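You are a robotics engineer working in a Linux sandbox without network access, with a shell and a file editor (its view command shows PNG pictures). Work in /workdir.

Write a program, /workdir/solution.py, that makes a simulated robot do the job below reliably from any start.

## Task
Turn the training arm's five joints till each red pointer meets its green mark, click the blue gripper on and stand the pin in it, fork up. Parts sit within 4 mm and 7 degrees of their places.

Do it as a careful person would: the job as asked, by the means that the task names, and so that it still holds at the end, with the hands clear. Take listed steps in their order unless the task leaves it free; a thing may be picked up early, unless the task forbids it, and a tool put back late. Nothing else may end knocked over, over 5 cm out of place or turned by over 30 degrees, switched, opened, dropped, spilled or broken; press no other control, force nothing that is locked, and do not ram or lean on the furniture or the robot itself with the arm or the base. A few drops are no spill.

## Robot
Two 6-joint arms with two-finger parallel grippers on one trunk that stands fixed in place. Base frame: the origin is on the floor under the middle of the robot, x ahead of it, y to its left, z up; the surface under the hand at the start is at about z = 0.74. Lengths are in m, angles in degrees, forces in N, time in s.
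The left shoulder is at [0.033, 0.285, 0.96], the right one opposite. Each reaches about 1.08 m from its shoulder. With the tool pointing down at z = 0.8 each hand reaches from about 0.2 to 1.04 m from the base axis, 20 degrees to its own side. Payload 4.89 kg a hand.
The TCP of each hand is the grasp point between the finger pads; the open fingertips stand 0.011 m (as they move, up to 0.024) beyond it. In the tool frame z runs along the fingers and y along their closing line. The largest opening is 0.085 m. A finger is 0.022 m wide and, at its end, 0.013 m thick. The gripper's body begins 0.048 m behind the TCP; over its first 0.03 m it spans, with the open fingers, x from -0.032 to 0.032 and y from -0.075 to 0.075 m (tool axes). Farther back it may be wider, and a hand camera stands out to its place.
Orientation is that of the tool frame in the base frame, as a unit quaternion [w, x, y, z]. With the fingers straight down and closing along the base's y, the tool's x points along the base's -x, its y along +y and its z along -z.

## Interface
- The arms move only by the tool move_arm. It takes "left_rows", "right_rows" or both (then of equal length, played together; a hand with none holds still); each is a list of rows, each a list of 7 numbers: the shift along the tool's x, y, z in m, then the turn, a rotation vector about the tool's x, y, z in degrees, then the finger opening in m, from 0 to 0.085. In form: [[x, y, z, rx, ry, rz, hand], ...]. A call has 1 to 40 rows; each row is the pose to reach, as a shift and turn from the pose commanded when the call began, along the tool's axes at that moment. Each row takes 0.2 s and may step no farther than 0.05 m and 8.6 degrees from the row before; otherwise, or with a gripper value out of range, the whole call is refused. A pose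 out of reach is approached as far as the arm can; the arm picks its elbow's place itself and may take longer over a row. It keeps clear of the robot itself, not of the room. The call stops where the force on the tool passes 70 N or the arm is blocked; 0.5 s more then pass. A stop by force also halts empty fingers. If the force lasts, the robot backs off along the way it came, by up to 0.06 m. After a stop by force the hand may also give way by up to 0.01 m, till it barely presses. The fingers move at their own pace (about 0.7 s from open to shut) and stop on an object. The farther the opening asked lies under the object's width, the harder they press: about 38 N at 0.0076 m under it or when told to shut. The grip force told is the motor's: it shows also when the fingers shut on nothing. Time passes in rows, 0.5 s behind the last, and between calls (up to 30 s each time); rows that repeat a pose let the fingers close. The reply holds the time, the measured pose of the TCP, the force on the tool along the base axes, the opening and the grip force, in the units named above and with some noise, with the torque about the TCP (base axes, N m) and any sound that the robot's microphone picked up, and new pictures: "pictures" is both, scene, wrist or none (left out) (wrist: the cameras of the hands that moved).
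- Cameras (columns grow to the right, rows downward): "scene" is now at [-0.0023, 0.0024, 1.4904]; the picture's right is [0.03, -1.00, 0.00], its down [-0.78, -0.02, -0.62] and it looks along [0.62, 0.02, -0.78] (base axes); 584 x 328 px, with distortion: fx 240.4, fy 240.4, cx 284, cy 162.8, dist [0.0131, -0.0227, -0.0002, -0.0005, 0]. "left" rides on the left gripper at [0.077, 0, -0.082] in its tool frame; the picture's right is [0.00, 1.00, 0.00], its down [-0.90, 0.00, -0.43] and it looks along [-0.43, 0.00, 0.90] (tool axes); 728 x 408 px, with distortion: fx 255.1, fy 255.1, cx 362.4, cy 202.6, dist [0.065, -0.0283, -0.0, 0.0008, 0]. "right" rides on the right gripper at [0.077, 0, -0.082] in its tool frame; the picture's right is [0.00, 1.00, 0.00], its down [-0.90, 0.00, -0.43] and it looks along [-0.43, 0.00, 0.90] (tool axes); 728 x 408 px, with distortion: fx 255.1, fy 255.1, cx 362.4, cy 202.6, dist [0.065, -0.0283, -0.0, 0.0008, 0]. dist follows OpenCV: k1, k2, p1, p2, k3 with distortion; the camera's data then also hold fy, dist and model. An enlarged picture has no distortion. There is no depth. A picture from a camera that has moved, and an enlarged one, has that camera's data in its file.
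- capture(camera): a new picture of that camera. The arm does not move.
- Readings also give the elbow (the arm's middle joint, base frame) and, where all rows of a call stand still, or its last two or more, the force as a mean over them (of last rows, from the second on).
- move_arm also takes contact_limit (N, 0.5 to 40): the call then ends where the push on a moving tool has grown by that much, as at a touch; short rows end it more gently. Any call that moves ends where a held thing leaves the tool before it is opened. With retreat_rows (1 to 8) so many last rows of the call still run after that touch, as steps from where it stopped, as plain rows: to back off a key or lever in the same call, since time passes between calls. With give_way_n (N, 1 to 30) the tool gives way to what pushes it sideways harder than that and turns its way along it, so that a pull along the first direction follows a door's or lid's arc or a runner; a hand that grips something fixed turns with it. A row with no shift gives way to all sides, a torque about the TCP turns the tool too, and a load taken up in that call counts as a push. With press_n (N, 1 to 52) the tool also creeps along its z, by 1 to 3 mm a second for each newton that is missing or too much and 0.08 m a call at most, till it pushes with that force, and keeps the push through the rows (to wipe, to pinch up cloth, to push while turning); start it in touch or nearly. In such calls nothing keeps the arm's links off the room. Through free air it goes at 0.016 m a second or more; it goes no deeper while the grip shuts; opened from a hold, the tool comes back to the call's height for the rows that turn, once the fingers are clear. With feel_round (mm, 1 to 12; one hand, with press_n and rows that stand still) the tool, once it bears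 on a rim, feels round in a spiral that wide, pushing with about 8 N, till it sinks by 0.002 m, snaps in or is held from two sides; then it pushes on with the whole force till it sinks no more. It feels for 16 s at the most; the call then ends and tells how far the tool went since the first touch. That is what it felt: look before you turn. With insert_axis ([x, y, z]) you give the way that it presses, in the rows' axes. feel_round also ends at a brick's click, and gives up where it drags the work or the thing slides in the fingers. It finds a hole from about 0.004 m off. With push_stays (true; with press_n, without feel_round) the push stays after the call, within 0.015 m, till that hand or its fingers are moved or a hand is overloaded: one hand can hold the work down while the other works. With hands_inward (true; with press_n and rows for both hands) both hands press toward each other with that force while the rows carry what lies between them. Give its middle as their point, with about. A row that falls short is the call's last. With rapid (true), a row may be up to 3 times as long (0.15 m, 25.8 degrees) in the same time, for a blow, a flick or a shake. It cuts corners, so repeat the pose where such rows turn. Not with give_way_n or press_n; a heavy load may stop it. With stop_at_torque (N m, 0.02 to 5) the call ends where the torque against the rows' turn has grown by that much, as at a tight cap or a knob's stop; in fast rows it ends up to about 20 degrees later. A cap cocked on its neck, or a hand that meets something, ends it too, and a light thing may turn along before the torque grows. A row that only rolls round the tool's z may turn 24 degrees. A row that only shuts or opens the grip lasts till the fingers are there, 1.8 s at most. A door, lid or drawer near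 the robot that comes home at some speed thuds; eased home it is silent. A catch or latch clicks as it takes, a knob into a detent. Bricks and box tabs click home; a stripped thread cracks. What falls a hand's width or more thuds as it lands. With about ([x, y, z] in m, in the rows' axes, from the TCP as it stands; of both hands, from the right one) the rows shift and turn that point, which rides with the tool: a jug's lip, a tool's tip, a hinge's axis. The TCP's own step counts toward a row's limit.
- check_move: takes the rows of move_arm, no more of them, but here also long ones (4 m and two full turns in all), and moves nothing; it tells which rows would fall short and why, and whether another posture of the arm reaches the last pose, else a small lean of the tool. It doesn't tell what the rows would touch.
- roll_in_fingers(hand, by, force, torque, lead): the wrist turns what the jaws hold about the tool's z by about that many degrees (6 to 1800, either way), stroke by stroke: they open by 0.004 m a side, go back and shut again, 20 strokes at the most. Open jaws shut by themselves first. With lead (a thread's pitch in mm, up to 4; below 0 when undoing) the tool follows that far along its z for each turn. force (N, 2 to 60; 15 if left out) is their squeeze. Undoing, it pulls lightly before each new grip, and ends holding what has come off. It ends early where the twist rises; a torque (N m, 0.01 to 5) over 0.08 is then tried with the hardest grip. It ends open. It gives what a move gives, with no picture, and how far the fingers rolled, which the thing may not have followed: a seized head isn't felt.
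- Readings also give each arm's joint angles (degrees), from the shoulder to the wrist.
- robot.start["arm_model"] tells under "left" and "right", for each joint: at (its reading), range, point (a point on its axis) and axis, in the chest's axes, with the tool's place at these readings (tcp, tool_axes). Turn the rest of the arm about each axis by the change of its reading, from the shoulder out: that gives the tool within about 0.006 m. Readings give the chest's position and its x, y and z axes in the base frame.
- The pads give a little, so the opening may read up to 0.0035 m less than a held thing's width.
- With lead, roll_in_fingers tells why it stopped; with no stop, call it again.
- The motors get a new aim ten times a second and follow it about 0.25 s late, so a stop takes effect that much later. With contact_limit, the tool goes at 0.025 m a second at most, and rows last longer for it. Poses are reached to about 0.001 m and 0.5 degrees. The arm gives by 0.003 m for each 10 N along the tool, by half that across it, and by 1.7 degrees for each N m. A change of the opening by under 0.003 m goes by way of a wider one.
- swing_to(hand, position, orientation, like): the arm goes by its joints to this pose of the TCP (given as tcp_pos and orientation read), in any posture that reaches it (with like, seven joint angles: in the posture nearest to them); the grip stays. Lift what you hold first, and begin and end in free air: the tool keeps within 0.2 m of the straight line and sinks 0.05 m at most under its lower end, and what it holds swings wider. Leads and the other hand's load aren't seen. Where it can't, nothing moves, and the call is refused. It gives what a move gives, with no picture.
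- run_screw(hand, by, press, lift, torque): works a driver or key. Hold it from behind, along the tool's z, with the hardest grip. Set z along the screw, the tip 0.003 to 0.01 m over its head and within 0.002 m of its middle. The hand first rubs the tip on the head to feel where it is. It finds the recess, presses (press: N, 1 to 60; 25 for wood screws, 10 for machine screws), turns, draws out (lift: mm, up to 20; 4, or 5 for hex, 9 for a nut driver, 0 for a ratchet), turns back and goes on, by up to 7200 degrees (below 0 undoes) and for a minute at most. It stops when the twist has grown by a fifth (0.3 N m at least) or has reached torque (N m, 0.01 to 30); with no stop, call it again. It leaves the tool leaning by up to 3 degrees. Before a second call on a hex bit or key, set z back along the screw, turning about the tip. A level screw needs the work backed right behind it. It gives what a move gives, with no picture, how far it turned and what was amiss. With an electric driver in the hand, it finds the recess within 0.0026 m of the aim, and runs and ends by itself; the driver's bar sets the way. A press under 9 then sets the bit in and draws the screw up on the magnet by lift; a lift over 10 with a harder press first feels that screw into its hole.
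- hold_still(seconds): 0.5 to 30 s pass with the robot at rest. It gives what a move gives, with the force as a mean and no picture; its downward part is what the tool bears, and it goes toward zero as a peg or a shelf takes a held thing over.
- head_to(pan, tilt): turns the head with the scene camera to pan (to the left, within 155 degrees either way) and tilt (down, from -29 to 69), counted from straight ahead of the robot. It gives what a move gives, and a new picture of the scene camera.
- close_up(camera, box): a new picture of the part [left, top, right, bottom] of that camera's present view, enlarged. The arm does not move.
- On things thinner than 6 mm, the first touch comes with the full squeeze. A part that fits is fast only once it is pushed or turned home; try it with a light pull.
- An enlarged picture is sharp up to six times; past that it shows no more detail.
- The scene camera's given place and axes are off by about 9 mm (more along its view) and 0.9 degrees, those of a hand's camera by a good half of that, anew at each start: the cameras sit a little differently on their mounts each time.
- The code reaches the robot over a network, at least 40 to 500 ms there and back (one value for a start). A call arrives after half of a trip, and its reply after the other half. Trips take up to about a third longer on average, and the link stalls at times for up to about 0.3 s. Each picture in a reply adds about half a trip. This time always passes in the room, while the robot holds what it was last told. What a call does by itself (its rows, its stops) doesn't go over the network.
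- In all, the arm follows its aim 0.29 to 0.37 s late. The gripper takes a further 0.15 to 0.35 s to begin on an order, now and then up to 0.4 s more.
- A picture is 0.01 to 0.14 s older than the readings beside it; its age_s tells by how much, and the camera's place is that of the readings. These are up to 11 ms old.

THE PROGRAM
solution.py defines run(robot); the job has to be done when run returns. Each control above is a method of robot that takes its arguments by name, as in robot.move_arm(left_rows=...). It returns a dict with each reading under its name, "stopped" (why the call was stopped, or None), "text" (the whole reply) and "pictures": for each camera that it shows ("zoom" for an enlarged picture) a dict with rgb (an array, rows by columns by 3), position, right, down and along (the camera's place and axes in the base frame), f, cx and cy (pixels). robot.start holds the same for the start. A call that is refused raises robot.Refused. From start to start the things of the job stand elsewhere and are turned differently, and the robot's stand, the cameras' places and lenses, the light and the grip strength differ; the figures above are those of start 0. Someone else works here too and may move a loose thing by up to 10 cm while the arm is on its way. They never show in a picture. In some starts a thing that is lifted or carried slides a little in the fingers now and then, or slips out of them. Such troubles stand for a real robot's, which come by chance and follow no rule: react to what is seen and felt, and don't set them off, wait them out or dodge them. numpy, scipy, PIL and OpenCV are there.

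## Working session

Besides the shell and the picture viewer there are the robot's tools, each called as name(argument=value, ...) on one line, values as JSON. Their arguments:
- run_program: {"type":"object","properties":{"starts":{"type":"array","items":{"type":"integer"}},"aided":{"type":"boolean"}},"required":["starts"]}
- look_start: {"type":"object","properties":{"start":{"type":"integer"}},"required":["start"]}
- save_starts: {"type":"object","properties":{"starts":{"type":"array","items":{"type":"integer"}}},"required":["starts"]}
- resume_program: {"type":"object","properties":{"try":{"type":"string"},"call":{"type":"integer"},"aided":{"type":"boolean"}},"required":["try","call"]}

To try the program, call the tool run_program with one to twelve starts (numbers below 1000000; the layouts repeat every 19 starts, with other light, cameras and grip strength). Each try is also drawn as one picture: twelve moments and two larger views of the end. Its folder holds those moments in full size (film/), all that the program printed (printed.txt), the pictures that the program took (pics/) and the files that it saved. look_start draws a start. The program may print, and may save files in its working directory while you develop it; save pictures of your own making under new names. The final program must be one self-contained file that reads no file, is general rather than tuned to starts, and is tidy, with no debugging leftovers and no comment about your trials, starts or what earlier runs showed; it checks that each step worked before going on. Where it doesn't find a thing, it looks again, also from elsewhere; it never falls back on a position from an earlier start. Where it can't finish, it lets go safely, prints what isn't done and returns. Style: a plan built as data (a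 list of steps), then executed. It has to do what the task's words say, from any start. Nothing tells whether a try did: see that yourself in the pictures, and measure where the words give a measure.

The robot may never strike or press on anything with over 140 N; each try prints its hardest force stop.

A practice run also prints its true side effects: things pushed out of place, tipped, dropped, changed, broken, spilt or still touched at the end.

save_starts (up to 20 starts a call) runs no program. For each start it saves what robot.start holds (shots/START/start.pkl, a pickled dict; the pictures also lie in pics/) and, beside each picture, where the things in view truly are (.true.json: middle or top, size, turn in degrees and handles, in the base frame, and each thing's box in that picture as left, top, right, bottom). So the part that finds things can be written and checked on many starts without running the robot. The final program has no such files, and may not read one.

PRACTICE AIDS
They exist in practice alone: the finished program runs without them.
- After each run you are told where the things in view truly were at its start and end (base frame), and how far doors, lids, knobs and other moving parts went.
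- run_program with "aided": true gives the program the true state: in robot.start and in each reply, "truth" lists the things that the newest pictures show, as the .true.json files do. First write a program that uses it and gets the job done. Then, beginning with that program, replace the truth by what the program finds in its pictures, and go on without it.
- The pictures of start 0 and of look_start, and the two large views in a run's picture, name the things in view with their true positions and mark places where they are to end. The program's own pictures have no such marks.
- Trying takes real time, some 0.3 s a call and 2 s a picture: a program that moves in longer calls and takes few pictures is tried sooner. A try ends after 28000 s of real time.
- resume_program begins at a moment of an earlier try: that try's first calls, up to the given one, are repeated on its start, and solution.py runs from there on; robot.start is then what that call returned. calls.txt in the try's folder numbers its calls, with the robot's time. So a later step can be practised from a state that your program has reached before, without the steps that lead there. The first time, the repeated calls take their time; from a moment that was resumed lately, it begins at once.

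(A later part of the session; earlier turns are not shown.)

View /workdir/runs/035_start122/film.png

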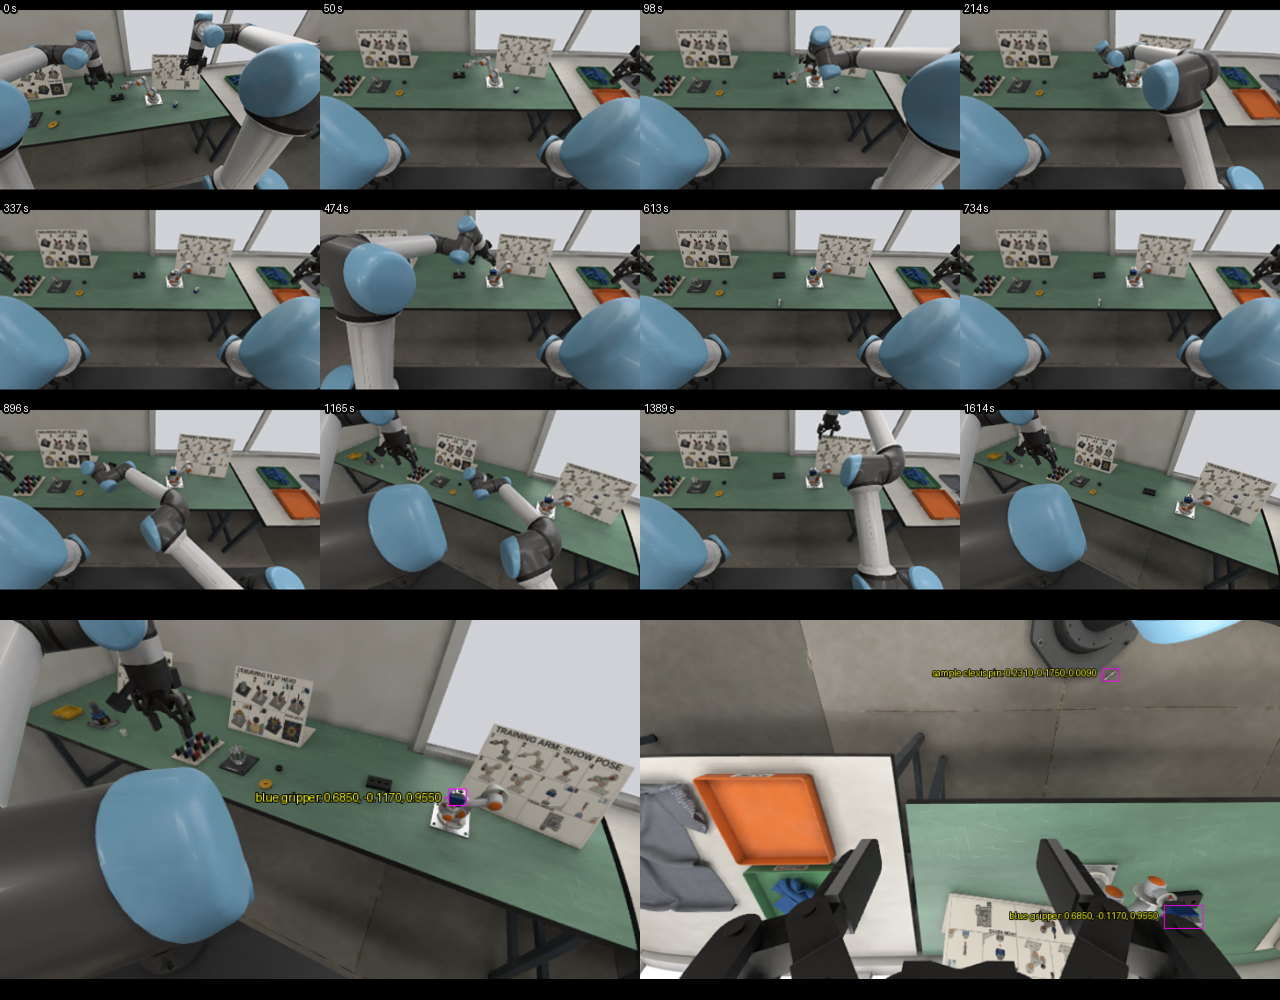

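```bash
cd /workdir; cat src/c_find.py
```

```text
# ---------------------------------------------------------------- finding things

BENCH_GREEN = (0.345, 0.44, 0.365)


def colour_mask(view, colour):
    """The pixels of that colour in a wide view, with the colours balanced on the green of the bench."""
    rgb = cv2.GaussianBlur(view.rgb.astype(np.float32), (0, 0), 0.6)
    green = rgb[..., 1] ** 2 / (rgb[..., 0] * rgb[..., 2] + 400)
    rgb *= BENCH_GREEN / np.median(rgb[green >= np.percentile(green, 80)], axis=0)
    hue, saturation, value = cv2.split(cv2.cvtColor(rgb, cv2.COLOR_RGB2HSV))
    bench = (2 * rgb[..., 1] > 1.09 * (rgb[..., 0] + rgb[..., 2])) & (hue > 70) & (hue < 180)
    return {"orange": (hue > 5) & (hue < 42) & (saturation > 0.38),
            "blue": (hue > 198) & (hue < 250) & (saturation > 0.46),
            "black": ~bench & (saturation < 0.4) & (value < 0.33), "bench": bench}[colour]


def silhouette(view, solids, height):
    """The pixels in which the solids hide the level at that height, and a rim round them."""
    rows, columns = view.rgb.shape[:2]
    pixels = np.stack(np.meshgrid(np.arange(0, columns, 2), np.arange(0, rows, 2)), -1)
    mask = hidden(view.on_level(pixels.reshape(-1, 2), height), view.pose[:3, 3], solids)
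    return cv2.dilate(cv2.resize(mask.reshape(pixels.shape[:2]).astype(np.uint8), (columns, rows)), np.ones((5, 5))) > 0


def spots(view, colour, height, least, most):
    """Where patches of that colour and about that size lie, if they are at that height."""
    mask = cv2.morphologyEx(colour_mask(view, colour).astype(np.uint8), cv2.MORPH_CLOSE, np.ones((3, 3)))
    _, _, stats, centres = cv2.connectedComponentsWithStats(mask)
    places = view.on_level(centres[1:], height)
    sizes = np.sqrt(stats[1:, cv2.CC_STAT_AREA]) / view.scale(places)
    return places[(sizes > least) & (sizes < most)]


def specks(view, height, known):
    """Places on a level where something small and full of corners lies amid the green, the loneliest first."""
    span = int(0.03 * view.scale(view.on_level(view.centre, height)))
    red, green, blue = cv2.split(view.soft)
    free = (~silhouette(view, known + view.cover, height - 0.01)).astype(np.float32)
    window = (3 * span, 3 * span)
    share = cv2.blur(free * (green > np.maximum(red, blue) + 3), window) / (cv2.blur(free, window) + 0.02)
    gx, gy = (cv2.Sobel(green, -1, *order) * free for order in ((1, 0), (0, 1)))
    xx, yy, xy = (cv2.GaussianBlur(term, (0, 0), span / 2) for term in (gx * gx, gy * gy, gx * gy))
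    corners = (xx + yy - np.hypot(xx - yy, 2 * xy)) * free * (share > 0.5)
    rows, columns = np.nonzero((corners == cv2.dilate(corners, np.ones((2 * span, 2 * span)))) & (corners > 150))
    return view.on_level(np.c_[columns, rows][np.argsort(-share[rows, columns])], height)


def changes_since(before, now, height, known):
    """Places on a level where two pictures from one place differ, the clearest first."""
    pixels = np.stack(np.meshgrid(*map(np.arange, now.rgb.shape[1::-1])), -1)
    then = sampled(before.soft, before.pixels(now.on_level(pixels, height)))
    then *= np.median(now.soft / (then + 1), (0, 1))
    near = np.ones((3, 3))
    gap = np.maximum(now.soft - cv2.dilate(then, near), cv2.erode(then, near) - now.soft).max(2)
    gap = cv2.GaussianBlur(np.clip(gap, 0, 30) * ~silhouette(now, known, height - 0.01), (0, 0), 4)
    rows, columns = np.nonzero((gap == cv2.dilate(gap, np.ones((25, 25)))) & (gap > 3))
    return now.on_level(np.c_[columns, rows][np.argsort(-gap[rows, columns])], height)


def likeliest(view, solids, poses, span, others=(), steps=12):
    """The poses, each slid on its level by up to span, in so many steps, to suit the picture; the best first."""
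    rated = []
    for pose in poses:
        edges = view.edges(placed(solids, pose) + unlined(others), 1.5 * span / steps)
        slide, score = view.best_slide(edges, span, span / steps)
        foot = pose[:3, 3]
        rated.append((score, shift(view.on_level(view.pixels(foot) + slide, foot[2]) - foot) @ pose))
    return [pose for score, pose in sorted(rated, key=lambda pair: -pair[0]) if score > 0]


def fitted(solids, pose, views, spread, others=(), frame=None, **options):
    """The pose that suits the views best. The spread applies along and about the frame's axes."""
    frame = shift(pose[:3, 3]) if frame is None else frame

    def changed(changes):
        return frame @ pose_of(changes) @ inv(frame) @ pose

    return changed(fit(lambda changes: placed(solids, changed(changes)) + unlined(others), spread, views,
                       step=0.001, **options))


ON_LEVEL = (0.004, 0.004, 0, 0, 0, 6)
FAINT, FAIR, SURE = 0.28, 0.48, 0.6   # shares of a thing's edges that show
IN_SIGHT = 0.5                        # the share of a part's edges that should not be hidden


def best_of(solids, poses, views, others, least=0.0):
    """The pose that the views bear out best, and how well."""
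    matches = [(pose, support(placed(solids, pose), views, others, least)) for pose in poses]
    return max(matches, key=lambda match: match[1], default=(None, 0.0))


def rolled(pose, views, others, most, step):
    """The pin's pose turned about its own axis, by up to about `most` degrees, to suit the views."""
    poses = [fitted(PIN.solids, pose @ turn(Z, roll), views, (0, 0, 0, 0, 0, 0.7 * step), others, pose)
             for roll in sorted(range(-most, most + 1, step), key=abs)]
    return best_of(PIN.solids, poses, views, others)[0]


def best_match(view, solids, poses, span, others=()):
    """The best pose on the level near one of the given, and how well the picture bears it out.

    A lying pin gleams in streaks that mislead a coarse search, and may have rolled any way.
    """
    tricky = solids is PIN.solids and is_lying(poses[0])
    poses = likeliest(view, solids, poses, span, others, 25 if tricky else 12)[:3 + len(poses) // 12]
    if tricky:
        poses = likeliest(view, solids, poses, 0.6 * span, others, 24)
    poses = [fitted(solids, pose, [view], ON_LEVEL, others) for pose in poses]
    if tricky and poses:
        poses.append(rolled(best_of(solids, poses, [view], others, IN_SIGHT)[0], [view], others, 90, 30))
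        poses.append(fitted(solids, poses[-1], [view], ON_LEVEL, others))
    return best_of(solids, poses, [view], others, IN_SIGHT)


def propped(part, pose, views, others):
    """The pose refitted in height and tilt too, as the part may rest on the edge of something."""
    middle = shift(part.middle(pose))
    for _ in range(2):
        pose = fitted(part.solids, pose, views, (0.002, 0.002, 0.004, 5, 5, 5), others, middle, reaches=WIDER)
    return pose


def in_fingers(part, tool, held, view, others):
    """The pose of a part that was last known at `held` in the tool's frame, and how well it shows.

    The less the picture bears that out, the farther the part is thought to have slid.
    """
    def refit(pose, spread=(0.0007, 0.0004, 0.0004, 0.3, 0.1, 0.3), **options):
        return fitted(part.solids, pose, [view], spread, others, tool, **options)

    def snug(poses, roll):
        pose = best_of(part.solids, poses, [view], others, IN_SIGHT)[0]
        pose = refit(rolled(pose, [view], others, roll, 10)) if part is PIN else pose
        return best_of(part.solids, [pose], [view], others, IN_SIGHT)

    pose, share = snug([refit(tool @ held)], 20)
    for enough, tip, span, roll in ((0.76, 12, 0.006, 20), (SURE, 42, 0.016, 90)):
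        if share < enough:
            slid, better = snug([refit(tool @ turn(Y, angle) @ held, (0.002, 0.0004, 0.004, 0.5, 4, 0.5), spans=(span,))
                                 for angle in range(-tip, tip + 1, 6)], roll)
            if better > share + 0.08:
                pose, share = slid, better
    return pose, share


def fallen(part, view, spot, span, others):
    """The part's likeliest pose near the spot, whichever way up it is, and how well it shows."""
    matches = [best_match(view, part.solids, turned_about(spot, rest, step=6 if is_lying(rest) else 12), span, others)
               for rest in part.rests]
    return max(matches, key=lambda match: match[1])


def turned_about(place, rest=np.eye(4), whole=360, step=12):
    return [shift(place) @ turn(Z, yaw) @ rest for yaw in range(0, whole, step)]


def arm_guesses(view, table):
    """Poses of the training arm's base, taking each orange patch for its shoulder's cap."""
    cap = moved(link_poses(np.eye(4), LEAFLET_ANGLES)[2], (0.02, 0, 0))
    return [shift(spot) @ turn(Z, yaw) @ shift(-cap)
            for spot in spots(view, "orange", table + cap[2], 0.008, 0.05) for yaw in range(-36, 37, 6)]


def leaflet_walls(view, bench, table, known):
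    """Points on upright walls over and behind the lower edges of tall, bright things such as the leaflets."""
    light = cv2.blur(view.rgb.mean(2), (3, 3))
    rows, columns = np.nonzero(((bench[5:-3] > bench[4:-4]) & (light[:-8] > 1.15 * light[8:]))[:, ::4])
    feet = view.on_level(np.c_[4 * columns, rows + 5], table)
    feet = feet[~hidden(feet, view.pose[:3, 3], known)]
    walls = feet[:, None] + np.outer(np.arange(0, 0.3, 0.015), Z)
    if len(walls):
        walls = walls[sampled(bench, view.pixels(walls[:, 1:12])).mean(1) < 0.1]
    in_a_row = (norm(walls[:, None, 0] - walls[:, 0], axis=2) < 0.05).sum(1) > 4
    behind = [walls[in_a_row][::3, ::2] + depth * X for depth in (0.06, 0.12, 0.18)]
    return np.vstack([wall.reshape(-1, 3) for wall in [walls[in_a_row]] + behind])


Surroundings = namedtuple("Surroundings", "walls keep_off near right")


def surroundings(view, base, known):
    """Points on the leaflets, points that keep the hands off what lies behind the bench and to its right,
    the x of its near edge and the y of its right one."""
    bench, (x, y, table) = cv2.medianBlur(colour_mask(view, "bench").astype(np.uint8), 5), base[:3, 3]

    def edge(rows, percentile):
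        pixels = np.c_[np.arange(len(rows)), rows][bench.any(0)]
        return np.percentile(view.on_level(pixels, table)[:, 0], percentile) if len(pixels) else x

    far = max(edge(bench.argmax(0), 70), x + 0.3) - 0.01
    near = np.clip(edge(len(bench) - bench[::-1].argmax(0), 40), x - 0.4, x - 0.2)
    labels = cv2.connectedComponents(bench)[1]
    top = np.argwhere(labels == np.bincount(labels.ravel(), bench.ravel()).argmax())[:, ::-1]
    right = min(np.percentile(view.on_level(top, table)[:, 1], 0.2), y - 0.3)
    behind = product([far], np.arange(-0.7, 0.9, 0.03), table + np.arange(0, 0.6, 0.03))
    beside = product(np.arange(near, far, 0.04), right - np.arange(0.02, 0.3, 0.04), [table + 0.07])
    return Surroundings(leaflet_walls(view, bench, table, known), np.array([*behind, *beside]), near, right)
```

```bash
cd /workdir; awk '$2>440 && $2<550' runs/035_start121/calls.txt | awk '{printf "%s:%s:%s  ", $1,$2,$4} END{print ""}' | fold -w 200; ls runs/035_start121/pics | grep png | awk -F_ '$1>300 && $1<470' | tr '\n' ' '; cat dev/mont.py
```

```text
298:441.4:move_arm  299:441.6:check_move  300:442.2:check_move  301:445.9:move_arm  302:447.6:move_arm  303:448.6:hold_still  304:448.7:close_up  305:448.8:close_up  306:452.0:check_move  307:456.5:mo
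ve_arm  308:457.5:head_to  309:457.6:close_up  310:457.7:close_up  311:458.2:close_up  312:460.0:check_move  313:460.1:check_move  314:460.6:check_move  315:460.7:check_move  316:462.2:move_arm  317:4
64.6:check_move  318:473.3:move_arm  319:474.4:move_arm  320:475.4:hold_still  321:475.5:close_up  322:476.7:check_move  323:477.6:move_arm  324:478.6:hold_still  325:482.6:move_arm  326:484.1:move_ar
m  327:485.6:move_arm  328:487.1:move_arm  329:488.6:move_arm  330:490.1:move_arm  331:493.0:move_arm  332:493.1:check_move  333:495.2:check_move  334:499.9:move_arm  335:501.0:hold_still  336:501.0:c
lose_up  337:503.1:hold_still  338:504.4:move_arm  339:504.6:check_move  340:504.9:check_move  341:506.2:move_arm  342:508.1:move_arm  343:509.2:hold_still  344:509.2:close_up  345:509.3:close_up  346
:512.1:check_move  347:516.6:move_arm  348:517.7:head_to  349:517.8:close_up  350:517.9:close_up  351:518.5:close_up  352:519.5:close_up  353:520.6:close_up  354:522.1:check_move  355:522.6:check_move
  356:525.5:move_arm  357:526.6:hold_still  358:526.6:close_up  359:533.7:check_move  360:534.3:check_move  361:537.6:move_arm  362:538.7:hold_still  363:538.7:close_up  364:546.0:check_move  365:548.
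5:move_arm  366:548.6:check_move  367:549.1:check_move  
305_zoom.png 313_zoom.png 318_zoom.png 343_zoom.png 344_zoom.png 347_scene.png 348_zoom.png 349_zoom.png 350_zoom.png 360_zoom.png 376_zoom.png 385_zoom.png 386_zoom.png 389_scene.png 390_zoom.png 391_zoom.png 392_zoom.png 393_zoom.png 394_zoom.png 399_zoom.png 404_zoom.png 412_zoom.png 413_zoom.png 418_zoom.png 419_zoom.png 424_zoom.png 425_zoom.png 430_zoom.png 431_zoom.png 437_zoom.png 442_zoom.png 443_zoom.png 444_zoom.png 445_zoom.png 447_zoom.png 448_zoom.png 449_zoom.png 450_zoom.png 452_zoom.png 459_zoom.png 465_zoom.png import sys,cv2,numpy as np
def mont(out,files,cols,rot=False,scale=1.0):
    ims=[cv2.imread(f) for f in files]
    if rot: ims=[cv2.rotate(i,cv2.ROTATE_180) for i in ims]
    H=max(i.shape[0] for i in ims);W=max(i.shape[1] for i in ims)
    ims=[cv2.copyMakeBorder(i,0,H-i.shape[0],0,W-i.shape[1],cv2.BORDER_CONSTANT) for i in ims]
    for i,f in zip(ims,files): cv2.putText(i,'/'.join(f.split('/')[-3::2])[:-4],(3,14),0,0.5,(0,255,255),1)
    while len(ims)%cols: ims.append(np.zeros_like(ims[0]))
    m=np.vstack([np.hstack(ims[i:i+cols]) for i in range(0,len(ims),cols)])
    if scale!=1: m=cv2.resize(m,None,fx=scale,fy=scale,interpolation=cv2.INTER_AREA if scale<1 else cv2.INTER_CUBIC)
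    cv2.imwrite(out,m)
if __name__=='__main__':
    a=sys.argv[1:]; rot='-r' in a; a=[x for x in a if x!='-r']
    sc=[float(x[2:]) for x in a if x.startswith('-s')]; a=[x for x in a if not x.startswith('-s')]
    mont(a[0],a[2:],int(a[1]),rot,sc[0] if sc else 1)
```

```bash
cd /workdir; cat src/a_shapes.py | sed -n 36,293p
```

```text
    pose = np.eye(4)
    pose[:3, 3] = offset
    return pose


def pose_of(vector):
    """The pose for a shift followed by a rotation vector in degrees."""
    pose = shift(vector[:3])
    pose[:3, :3] = cv2.Rodrigues(np.radians(np.array(vector[3:], float)))[0]
    return pose


def vector_of(pose):
    return np.r_[pose[:3, 3], np.degrees(Rotation.from_matrix(pose[:3, :3]).as_rotvec())]


def turn(axis, degrees):
    return pose_of([0, 0, 0, *(axis * degrees)])


def moved(pose, points):
    return np.asarray(points, float) @ pose[:3, :3].T + pose[:3, 3]


def apart(a, b):
    """Distance and angle between two poses."""
    step = vector_of(inv(a) @ b)
    return norm(step[:3]), norm(step[3:])


def line(start, end, step=0.02, degrees=5.0):
    """Poses along the straight way from start to end, without the start."""
    way = vector_of(inv(start) @ end)
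    count = int(max(1, np.ceil(norm(way[:3]) / step), np.ceil(norm(way[3:]) / degrees)))
    return [start @ pose_of(way * k / count) for k in range(1, count + 1)]


def backed(tool, distance):
    return tool @ shift(-distance * Z)


def tilt_of(tool):
    """Degrees by which a tool leans from pointing straight down."""
    return np.degrees(np.arccos(np.clip(-tool[2, 2], -1, 1)))


DOWN = turn(Y, 180)


def awkwardness(tools):
    """How far tool poses are from the handiest: straight down, with the camera towards the robot."""
    return max(map(tilt_of, tools)) + sum(0.1 * tilt_of(tool) + 0.05 * apart(DOWN, tool)[1] for tool in tools)


# ---------------------------------------------------------------- shapes

# A solid is the unit cylinder or cube under an affine map. `edges` names those that show well:
# "side", "top", "foot" and, only where they stand against the background, "outline".
# "arch" keeps only those on a cylinder's -x half. `bevel` is the radius to which a cuboid's edges are rounded.
Solid = namedtuple("Solid", "round map edges bevel")


def _solid(is_round, half_x, half_y, low, high, edges, at, bevel=0.0):
    stretch = np.diag([half_x * MM, half_y * MM, (high - low) / 2 * MM, 1])
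    return Solid(is_round, shift(np.r_[at, (low + high) / 2] * MM) @ stretch, edges.split(), bevel * MM)


def cylinder(radius, low, high, edges="", at=(0, 0)):
    return _solid(True, radius, radius, low, high, edges, at)


def cuboid(half_x, half_y, low, high, edges="", at=(0, 0), bevel=0.0):
    return _solid(False, half_x, half_y, low, high, edges, at, bevel)


def placed(solids, pose):
    return [solid._replace(map=pose @ solid.map) for solid in solids]


def surface(solids, spacing=0.006):
    """Points spread over the solids' surfaces."""
    clouds = []
    for solid in solids:
        counts = np.ceil(2 * norm(solid.map[:3, :3], axis=0) / spacing).astype(int) + 1
        grid = np.stack(np.meshgrid(*(np.linspace(-1, 1, n) for n in counts)), -1).reshape(-1, 3)
        grid = grid[np.abs(grid).max(1) == 1]
        if solid.round:
            grid[:, :2] *= (np.abs(grid[:, :2]).max(1) / (norm(grid[:, :2], axis=1) + 1e-9))[:, None]
        clouds.append(moved(solid.map, grid))
    return np.vstack(clouds)


def _housing(radius, dial, height):
    solids = [cylinder(radius, -14, 15, "side"), cylinder(dial, 15, 18.6, "top foot"),
              cylinder(radius - 4, -18, -14)]
    return placed(solids, shift(height * MM * Z) @ turn(Y, 90))


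def _hub(radius):
    return placed([cylinder(radius, -16, 15, "side"), cylinder(radius - 4, 15, 20)], turn(Y, 90))


def _prong(x):
    plate = [cylinder(5.5, x - 2, x + 2, "side top foot arch"), cylinder(2.3, x - 2, x + 2, "top foot")]
    return [cuboid(2, 5.5, 52, 62.4, "side", (x, 0))] + placed(plate, shift(0.0624 * Z) @ turn(Y, 90))


# The training arm from the base plate outwards; x of a link runs along its hinge.
LINKS = [
    [cuboid(64.5, 64.5, 0, 8.2, "top"), cylinder(47.9, 8, 20, "top"), cylinder(31, 20, 40),
     cylinder(14, 40, 80)]
    + [cylinder(4.65, 8.2, 13.6, "side outline", at) for at in product((-53, 53), repeat=2)],
    _housing(25, 36.8, 0),
    _hub(23) + [cylinder(14, 0, 120, "side")] + _housing(22, 33.9, 120),
    _hub(20) + [cylinder(12, 0, 120, "side")] + _housing(19, 30.9, 120),
    _hub(17) + [cylinder(12.5, 0, 33, "side"), cylinder(18.5, 33, 36, "top foot"),
                cylinder(11, 36, 44, "side")],
    [cuboid(10.3, 16.8, 44.1, 57.7, "outline", bevel=1.6), cuboid(6, 6, 58, 67, "outline", bevel=1.1)],
]
JOINTS = ["turret", "shoulder", "elbow", "wrist", "flange"]
SHOULDER_HEIGHT = 0.0959
# Joint angles count from where the pointer meets its mark. The leaflet's first picture
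# serves as the first guess at them.
LEAFLET_ANGLES = (-45.0, 60.0, -60.0, 120.0, 90.0)
MARKS = np.zeros(5)


def link_poses(base, angles):
    turret = base @ turn(Z, angles[0] + 180) @ shift(SHOULDER_HEIGHT * Z)
    upper = turret @ shift((0.04, 0, 0)) @ turn(X, angles[1] - 30)
    fore = upper @ shift((0.04, 0, 0.12)) @ turn(X, angles[2] + 150)
    wrist = fore @ shift((0.04, 0, 0.12)) @ turn(X, angles[3] - 120)
    return [base, turret, upper, fore, wrist, wrist @ turn(Z, angles[4])]


def arm_solids(base, angles, links=range(6)):
    poses = link_poses(base, angles)
    return [solid for k in links for solid in placed(LINKS[k], poses[k])]


# How a thing is gripped: its widths across x and y (0 where it is not), the height above which
# the fingertips stay, the leans of the tool from its z, and how far the tips reach past that axis.
Grip = namedtuple("Grip", "widths pinch leans bites")


@dataclass(eq=False)
class Part:
    name: str
    solids: list
    size: tuple        # of the box round it, which stands on its origin
    seat: np.ndarray   # its place on the flange
    depth: float       # how far it sinks into that
    clicks: bool
    grip: Grip
    rests: list        # the ways it can lie on a table, the usual one first

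    def middle(self, pose):
        return moved(pose, self.size[2] / 2 * Z)


GRIPPER = Part(
    "blue gripper",
    [cuboid(20.9, 12.4, 0, 21.8, "outline", bevel=1.3), cuboid(12.25, 10.3, 21.8, 37.3, "side top"),
     cuboid(3.3, 5.8, 21.8, 27.6, "side top", (15.5, 0)),
     cuboid(3.3, 5.8, 21.8, 27.6, "side top", (-15.5, 0)), cylinder(7.8, 37.3, 37.32, "top")],
    (0.0418, 0.0248, 0.0373), shift(0.058 * Z) @ turn(Z, 90), 0.009, True,
    Grip((0.042, 0.025), 0.005, range(-180, 180, 15), (0.014, 0.008, 0.002)),
    [np.eye(4), pose_of([0, 0.015, 0.0122, 90, 0, 0]), pose_of([-0.015, 0, 0.0207, 0, 90, 0]),
     pose_of([0, 0, 0.0373, 180, 0, 0])])
PIN = Part(
    "pin",
    [cylinder(6, 1, 16.5, "side foot"), cylinder(9, 16.9, 20.7, "side top foot"),
     cylinder(6.6, 23, 28, "side"), cylinder(8.8, 30.3, 37.7, "side top foot"),
     cylinder(5.5, 40, 47, "side"), cylinder(8.7, 48.5, 52, "side foot")] + _prong(5.5) + _prong(-5.5),
    (0.018, 0.018, 0.068), GRIPPER.seat @ shift(0.022 * Z), 0.0155, False,
    Grip((0.018, 0.018), 0.028, range(-90, 91, 15), (0.014, 0.006, 0.003, 0.001)),
    [np.eye(4), pose_of([-0.034, 0, 0.009, 0, 90, 0]) @ turn(Z, 90)])

# Where the training arm is gripped: a link, a frame on that, and the grip in that frame.
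Handle = namedtuple("Handle", "link frame grip")
FOREARM_GRIP = Grip((0.024, 0), 0.052, np.r_[-120:-59:7.5, 60:121:7.5], (0.014, 0.009))
FOREARM = [Handle(3, np.eye(4), FOREARM_GRIP),
           Handle(3, shift(0.01 * Z) @ turn(Z, 40), FOREARM_GRIP),
           Handle(4, turn(Y, 90), Grip((0, 0.034), -0.01, range(-75, 76, 15), (0.012,)))]
FLANGE = [Handle(5, np.eye(4), Grip((0.021, 0.034), 0.042, range(-90, 91, 15), (0.014,)))]
CAPPED_FLANGE = [Handle(5, GRIPPER.seat, GRIPPER.grip)]
STROKES = (65, 65, 65, 65, 100)   # the most that each joint is turned with one grip

HOLES = (0, -30, 30)
HOLE_FLOOR = 0.004
BLOCK = [cuboid(49.9, 30, 0, 18, "side top")] + [
    cylinder(6.5, 18, 18.02, "top", (x, 0)) for x in HOLES[1:]]


def fingertip(opening):
    """How far the fingertips stand beyond the TCP."""
    return 0.011 + 0.013 * np.sqrt(max(0.0, 1 - (opening / 0.085) ** 2))


def finger_solids(opening):
    half, tip = opening / 2 / MM, fingertip(opening) / MM
    return [solid for side in (-1, 1) for solid in (
        cuboid(11, 6.5, tip - 36, tip, at=(0, side * (half + 6.5))),
        cuboid(15, 16, -60, tip - 36, at=(0, side * (half + 16))))]


# The gripper's body, its stem, the hand camera and the plug opposite.
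HAND_BODY = [cuboid(32, 75, -90, -48), cuboid(42, 42, -200, -80), cuboid(36, 22, -125, -70, at=(72, 0)),
             cuboid(16, 20, -122, -80, at=(-52, 0))]
BENCH = [(0.2, 0.45, 0.74), (0.2, -0.5, 0.74), (1.05, 0, 0.74), (0.9, 0, 1.0)]
TRUNK = [cuboid(90, 150, 800, 1550)]


Grasp = namedtuple("Grasp", "tool width doubt")


def grasps(grip, twist=0.0):
    """Tool poses in the frame of the gripped thing; narrow and deep ones are least in doubt."""
    for yaw, lean, bite in product((0, 90, 180, 270), grip.leans, grip.bites):
        width = grip.widths[1 - yaw // 90 % 2]
        if width:
            height = grip.pinch + np.abs(turn(Y, lean)[2, [2, 0]]) @ (bite, 0.011)
            tool = shift(height * Z) @ turn(Z, yaw + twist) @ turn(Y, lean) @ DOWN
            yield Grasp(backed(tool, fingertip(width) - bite), width, 400 * width - 3000 * bite)


def is_lying(pose):
    return abs(pose[2, 2]) < 0.5


def roll_of(pose):
    """By how many degrees a lying thing has rolled from having one of its sides up."""
    return (np.degrees(np.arctan2(pose[2, 1], pose[2, 0])) + 45) % 90 - 45 if is_lying(pose) else 0.0


def is_upright(pose):
    return pose[2, 2] > 0.99


def footprint(part, pose):
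    """A frame under the middle of the part as it lies, in the part's own frame, and the part's size along it."""
    middle = shift(part.size[2] / 2 * Z) @ turn(Z, roll_of(pose))
    upward = (pose @ middle)[2, :3]
    order = np.roll(range(3), 2 - np.abs(upward).argmax())
    axes, size = np.eye(4), np.array(part.size)[order]
    axes[:3, :3] = np.eye(3)[:, order] * np.sign(upward[order[2]]) ** np.array([1, 0, 1])
    return middle @ axes @ shift(-size[2] / 2 * Z), size


def part_grasps(part, pose):
    """The part's usual grasps, and makeshift ones across whatever sides of it stand upright."""
    yield from grasps(part.grip, roll_of(pose))
    frame, size = footprint(part, pose)
    for grasp, share in product(grasps(Grip(size.tolist()[:2], 0.003, range(-60, 61, 15), (0.008,))), (0, -0.3, 0.3)):
        aside = np.cross(grasp.tool[:3, 1], Z) * size * share
        yield Grasp(frame @ shift(aside) @ grasp.tool, grasp.width, grasp.doubt + 60 + 50 * abs(share))
```

```bash
cd /workdir; ls runs/035_start121/pics | grep png | awk -F_ '$1>200 && $1<345' | tr '\n' ' '; grep -c . runs/035_start121/calls.txt; grep -n "head_to" runs/035_start121/calls.txt | head -12 | tr '\n' ' '; ls runs/035_start121/pics | grep scene.png | tr '\n' ' '
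```

```text
215_zoom.png 216_zoom.png 244_zoom.png 245_zoom.png 274_zoom.png 275_zoom.png 279_scene.png 280_zoom.png 281_zoom.png 282_zoom.png 283_zoom.png 292_zoom.png 305_zoom.png 313_zoom.png 318_zoom.png 343_zoom.png 344_zoom.png 1155
3:3 8.3 s head_to 35:35 49.9 s head_to 244:244 361.9 s head_to 308:308 457.5 s head_to 348:348 517.7 s head_to 433:433 708.5 s head_to 614:614 1147.3 s head_to 769:769 1567.5 s head_to 805:805 1709.4 s head_to 838:838 1822.9 s head_to 910:910 2002.2 s head_to 1067:1067 2394.6 s head_to 000_scene.png 004_scene.png 042_scene.png 1132_scene.png 1179_scene.png 279_scene.png 347_scene.png 389_scene.png 479_scene.png 668_scene.png 828_scene.png 865_scene.png 899_scene.png 972_scene.png 
```

```bash
cd /workdir; P=runs/035_start121/pics; ls $P | grep png | awk -F_ '$1>464 && $1<520' | tr '\n' ' '; python3 dev/mont.py /tmp/a.png 3 -s0.75 $P/348_zoom.png $P/360_zoom.png $P/376_zoom.png $P/385_zoom.png $P/390_zoom.png $P/399_zoom.png $P/404_zoom.png $P/437_zoom.png $P/442_zoom.png $P/459_zoom.png $P/465_zoom.png $P/480_zoom.png
```

```text
465_zoom.png 475_zoom.png 476_zoom.png 479_scene.png 480_zoom.png 481_zoom.png 482_zoom.png 483_zoom.png 484_zoom.png 485_zoom.png 490_zoom.png 495_zoom.png 500_zoom.png 506_zoom.png 507_zoom.png 508_zoom.png 509_zoom.png 510_zoom.png 511_zoom.png 513_zoom.png 514_zoom.png 515_zoom.png 
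```

View /tmp/a.png

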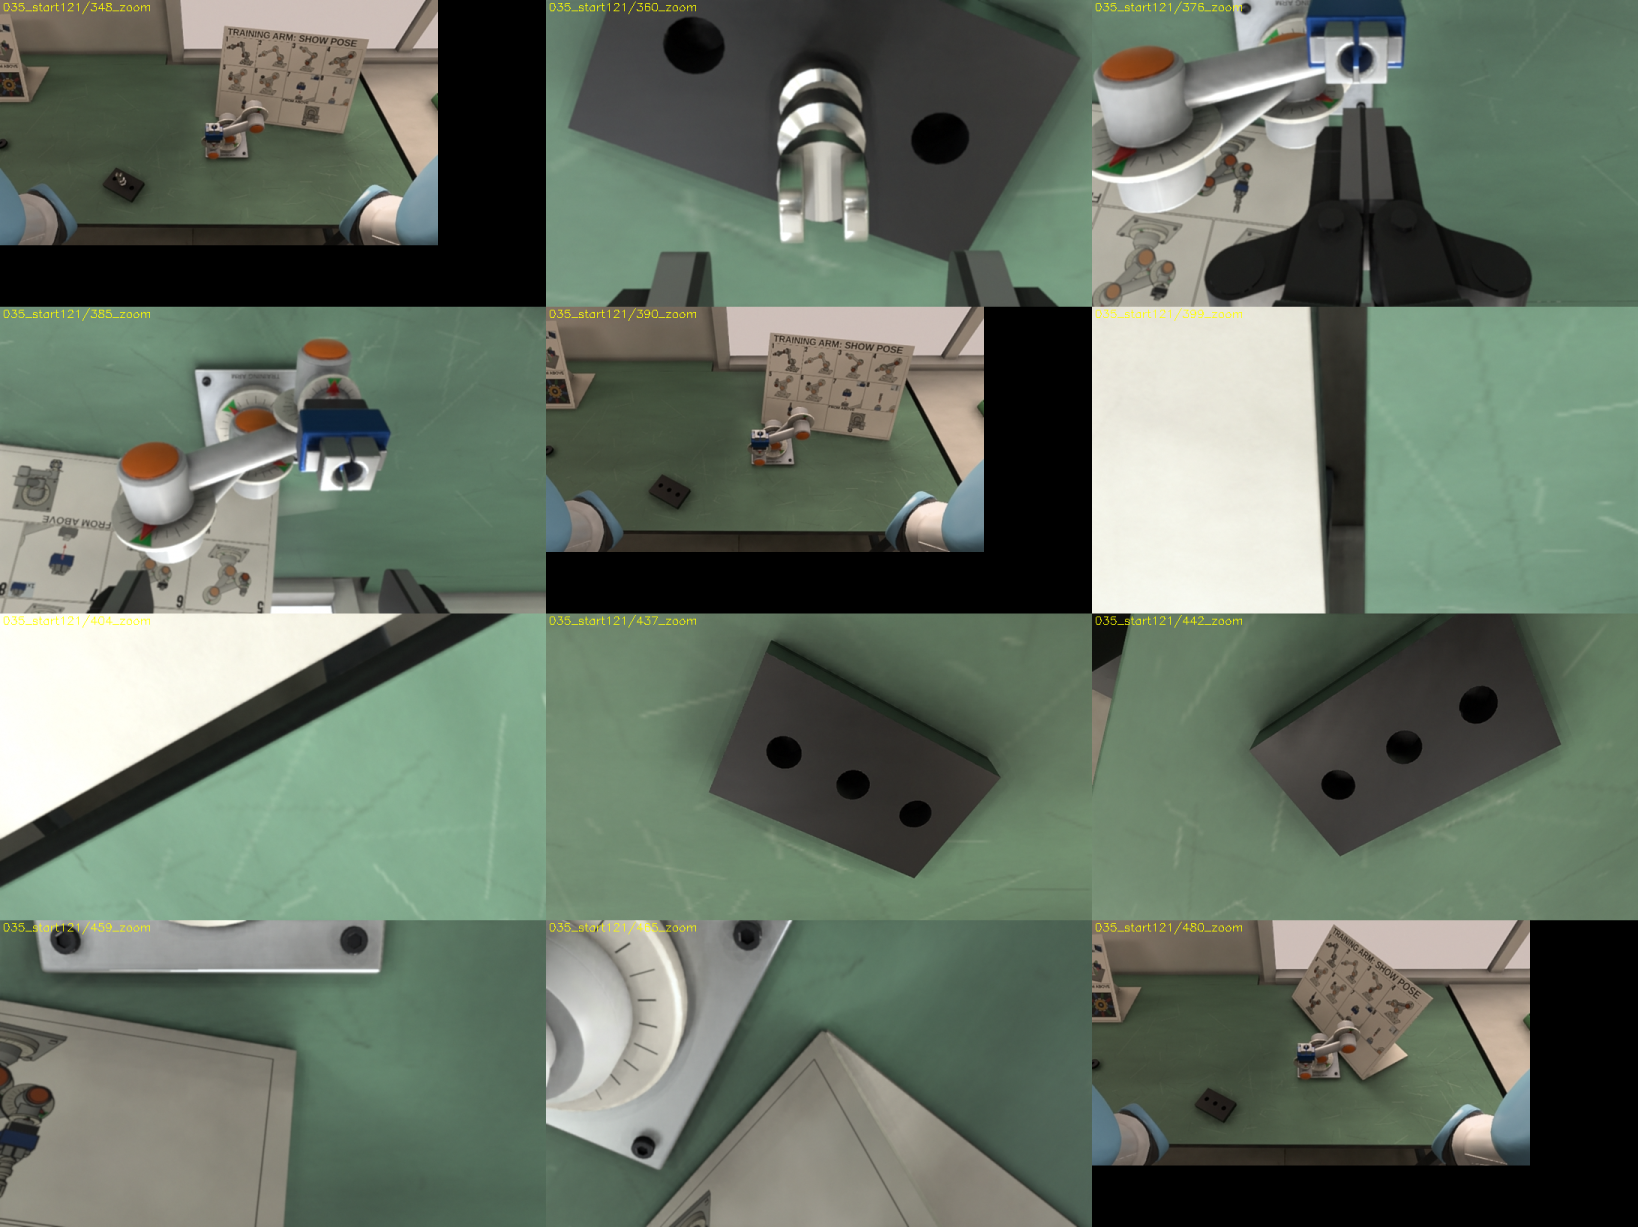

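```bash
cd /workdir; P=runs/035_start122/pics; grep head_to runs/035_start122/calls.txt | tr '\n' ' '; ls $P | grep scene.png | tr '\n' ' '; echo; ls $P | grep png | awk -F_ '$1>330 && $1<600' | sed 's/_zoom.png//' | tr '\n' ' '; echo; awk '$2>500 && $2<860' runs/035_start122/calls.txt | grep -v check_move | awk '{printf "%s:%s:%s  ", $1,$2,$4} END{print ""}' | fold -w 200; cat dev/dry.py; cat dev/plotpaths.py
```

```text
3 8.6 s head_to 35 51.7 s head_to 209 337.8 s head_to 283 447.8 s head_to 339 533.5 s head_to 381 612.9 s head_to 425 692.8 s head_to 486 801.8 s head_to 582 1051.3 s head_to 596 1103.3 s head_to 630 1179.0 s head_to 719 1396.2 s head_to 760 1535.9 s head_to 000_scene.png 004_scene.png 042_scene.png 243_scene.png 322_scene.png 381_scene.png 425_scene.png 471_scene.png 534_scene.png 635_scene.png 649_scene.png 684_scene.png 776_scene.png 818_scene.png 
334 335 340 341 347 348 353 376 377 381_scene.png 382 383 384 385 386 391 403 408 413 421 422 425_scene.png 426 427 428 429 430 435 449 454 459 467 468 471_scene.png 472 473 474 475 476 481 486 500 505 510 530 531 534_scene.png 535 536 537 538 539 540 541 542 543 544 545 546 548 554 559 565 566 567 568 569 570 575 576 577 578 579 580 581 582 588 589 590 591 592 593 594 595 596 
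322:500.9:move_arm  323:503.8:move_arm  326:510.2:move_arm  327:511.3:hold_still  328:513.4:hold_still  329:514.7:move_arm  332:518.4:move_arm  333:520.4:move_arm  334:521.4:hold_still  335:521.5:clos
e_up  336:521.7:close_up  338:532.4:move_arm  339:533.5:head_to  340:533.6:close_up  341:533.8:close_up  342:534.4:close_up  343:535.5:close_up  344:536.4:close_up  347:547.4:move_arm  348:548.4:hold_
still  349:548.5:close_up  351:565.0:move_arm  358:572.9:move_arm  359:574.0:hold_still  360:574.1:close_up  363:578.8:move_arm  364:579.9:hold_still  365:580.0:close_up  366:581.9:move_arm  368:585.2
:move_arm  369:586.3:hold_still  370:586.4:close_up  371:593.0:hold_still  374:599.1:move_arm  375:600.7:move_arm  376:601.8:hold_still  377:601.9:close_up  378:602.0:close_up  380:611.8:move_arm  381
:612.9:head_to  382:613.0:close_up  383:613.2:close_up  384:613.8:close_up  385:614.6:close_up  386:615.3:close_up  389:626.7:move_arm  390:627.8:hold_still  391:627.9:close_up  393:642.4:move_arm  40
2:650.9:move_arm  403:652.0:hold_still  404:652.1:close_up  407:656.6:move_arm  408:657.6:hold_still  409:657.7:close_up  410:659.4:move_arm  412:662.8:move_arm  413:663.9:hold_still  414:664.0:close_
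up  415:670.7:hold_still  418:677.1:move_arm  419:679.3:move_arm  420:680.4:hold_still  421:680.5:close_up  422:680.6:close_up  424:691.7:move_arm  425:692.8:head_to  426:692.9:close_up  427:693.1:clo
se_up  428:693.7:close_up  429:694.8:close_up  430:695.6:close_up  433:706.5:move_arm  434:707.6:hold_still  435:707.7:close_up  438:717.1:move_arm  439:718.2:hold_still  440:718.3:close_up  442:733.5
:move_arm  451:741.2:move_arm  452:742.3:hold_still  453:742.4:close_up  456:746.8:move_arm  457:747.8:hold_still  458:747.9:close_up  459:749.8:move_arm  461:753.0:move_arm  462:754.1:hold_still  463
:754.2:close_up  465:761.0:move_arm  466:762.1:hold_still  467:765.9:move_arm  468:767.5:move_arm  469:769.0:move_arm  470:771.8:move_arm  473:776.0:move_arm  474:777.1:hold_still  475:779.1:hold_stil
l  476:780.7:move_arm  479:787.0:move_arm  480:789.0:move_arm  481:790.0:hold_still  482:790.1:close_up  483:790.3:close_up  485:800.7:move_arm  486:801.8:head_to  487:801.9:close_up  488:802.1:close_
up  489:802.7:close_up  490:803.4:close_up  491:804.2:close_up  492:806.2:close_up  493:812.9:close_up  494:820.1:close_up  495:827.6:close_up  496:834.7:close_up  497:842.3:close_up  498:850.8:close_
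up  499:858.6:close_up  
"""Dry run of the planner: no robot, perfect sight."""
exec(open('dev/lib.py').read())
import time
OUT=[];PATHS=[];BASE=[0]
def follow(h,poses,**k):
    for a,b in zip([h.aim]+list(poses),poses):
        d,an=apart(a,b); assert d<0.05 and an<8.6,(d,an)
    for p in list(poses[::5])+[poses[-1]]:
        q=h.solve(p,h.joints); assert q is not None; h.joints=q
    if h.load and len(poses)>3:
        P=np.array([h.load[0].middle(p@h.load[1]) for p in poses])
        if P[:,2].max()>0.9 and np.ptp(P,axis=0).max()>0.08: OUT.append('[%d rows, %d high, z%.2f x%.2f]'%(len(P),(P[:,2]>0.89).sum(),P[:,2].max()-0.74,P[:,0].min()-BASE[0][0])); PATHS.append(P-(*BASE[0],0.74))
    h.aim=h.pose=poses[-1]; h.rowcount=getattr(h,'rowcount',0)+len(poses); return True
Hand.first_missed=lambda *a:None
Hand.follow=follow; Hand.pause=lambda h,*a:None; Hand.view=lambda h,*a:None; Head.view=Hand.view; Head.face=lambda *a:None
def setf(h,o): h.opening=o; h.width=o if o>0 else h.expect
Hand.set_fingers=setf
_ci=Job.close_in
def ci(j,tool,w):
    j.hand.expect=w; OUT.append(f"{j.hand.name[0]}{tilt_of(tool):.0f}/{w*1000:.0f}"); return _ci(j,tool,w)
Job.close_in=ci
Job.felt_angles=lambda j,l,h,g:g
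Job.fit_arm=lambda j,c,*a,**k:(j.base,j.angles,c.mount)
Job.confirm_angles=Job.sits=Job.shows=lambda *a:True
Job.look_at_load=lambda *a:True
Job.look_again=lambda j,part,pose,v:pose
def insert(j):
    h=j.hand; part=h.load[0]; seat=j.bring(j.seats(part),part.depth+0.02); h.follow(line(h.aim,h.carrying(seat))); OUT.append('>%.0f|'%tilt_of(h.aim))
    j.let_go(); j.mounted.append(part); j.unread=5
Job.insert=insert
_sb=Job.stand_before
def sb(j,*a):
    r=_sb(j,*a)
    if not r: OUT.append('NOVIEW%s'%(a[1:],))
    return r
Job.stand_before=sb
print=lambda *a,_p=print,**k:_p(*a,**k) if k else OUT.append(a[0])
def dry(n,gp=None,pp=None,joints=True,mounted=()):
    j,t=fakejob(n); BASE[0]=BASES[n]; OUT.clear(); t0=time.time()
    P={GRIPPER.name:gp if gp is not None else shift((*t['blue gripper']['centre'][:2],0.7393))@turn(Z,t['blue gripper']['yaw']),
       PIN.name:pp if pp is not None else shift((*t['sample clevis pin']['centre'][:2],0.7433))@turn(Z,t['sample clevis pin']['yaw'])}
    def find(part):
        j.park(); j.loose['block']=placed(BLOCK,shift((*t['sample clevis pin']['centre'][:2],0.7393))@turn(Z,t['sample clevis pin']['yaw']-24))
        if part is GRIPPER: j.loose[PIN.name]=placed(PIN.solids,P[PIN.name])
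        j.loose[part.name]=placed(part.solids,P[part.name])
        return P[part.name]
    j.find=find
    lg=j.let_go
    def let_go():
        if j.hand.load:
            P[j.hand.load[0].name]=q=shift(0.002*Z)@j.hand.pose@j.hand.load[1]
            if q[2,3]<0.8: OUT.append('ASIDE%s%.0f'%(q[:2,3].round(2),q[2,2]))
        lg()
    j.let_go=let_go
    j.clear_view(); j.use(j.hands[0]); j.park()
    if not joints: j.angles=MARKS.copy(); j.mounted=list(mounted)
    left=execute([s for s in PLAN[3:] if joints or s.check],j)
    return not left,' '.join(OUT)+f' rows {sum(getattr(h,"rowcount",0) for h in j.hands)} {time.time()-t0:.0f}s'
if __name__=='__main__':
    for n in map(int,sys.argv[1:]): PATHS.clear(); print(n,*dry(n),flush=True); pickle.dump(PATHS,open(f'/tmp/paths_{n}.pkl','wb'))
exec(open('/workdir/dev/lib.py').read())
top=np.full((600,600,3),255,np.uint8); side=top.copy(); front=top.copy()
T=lambda P:np.c_[300-P[:,1]*900,350-P[:,0]*900].astype(np.int32)
S=lambda P:np.c_[300-P[:,1]*900,500-P[:,2]*1200].astype(np.int32)
A=surface(arm_solids(np.eye(4),MARKS),0.004)
for im,f in((top,T),(side,S)):
    for p in f(A): cv2.circle(im,tuple(map(int,p)),1,(170,170,170),-1)
cv2.line(top,(0,575),(600,575),(0,0,0))
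for n in sys.argv[1:]:
    for P in pickle.load(open(f'/tmp/paths_{n}.pkl','rb')):
        col=(200,0,0) if P[-1,2]<0.26 else (0,0,200)
        for im,f in((top,T),(side,S)): cv2.polylines(im,[f(P)],False,col,1,cv2.LINE_AA)
        for p,q in zip(T(P),P):
            if q[2]>0.15: cv2.circle(top,tuple(map(int,p)),2,col,-1)
cv2.imwrite('/tmp/a.png',np.hstack([top,side]))
```

```bash
cd /workdir; P=runs/035_start122/pics; python3 dev/mont.py /tmp/a.png 3 -s0.75 $P/353_zoom.png $P/382_zoom.png $P/391_zoom.png $P/403_zoom.png $P/408_zoom.png $P/413_zoom.png $P/486_zoom.png $P/500_zoom.png $P/505_zoom.png $P/510_zoom.png $P/530_zoom.png $P/535_zoom.png; awk '$2>485 && $2<512' runs/035_start122/calls.txt | awk '{printf "%s:%s:%s  ", $1,$2,$4} END{print ""}'
```

```text
312:485.5:hold_still  313:485.6:close_up  314:486.9:check_move  315:487.9:move_arm  316:489.0:hold_still  317:492.9:move_arm  318:494.5:move_arm  319:496.1:move_arm  320:497.7:move_arm  321:499.3:move_arm  322:500.9:move_arm  323:503.8:move_arm  324:504.0:check_move  325:507.1:check_move  326:510.2:move_arm  327:511.3:hold_still  
```

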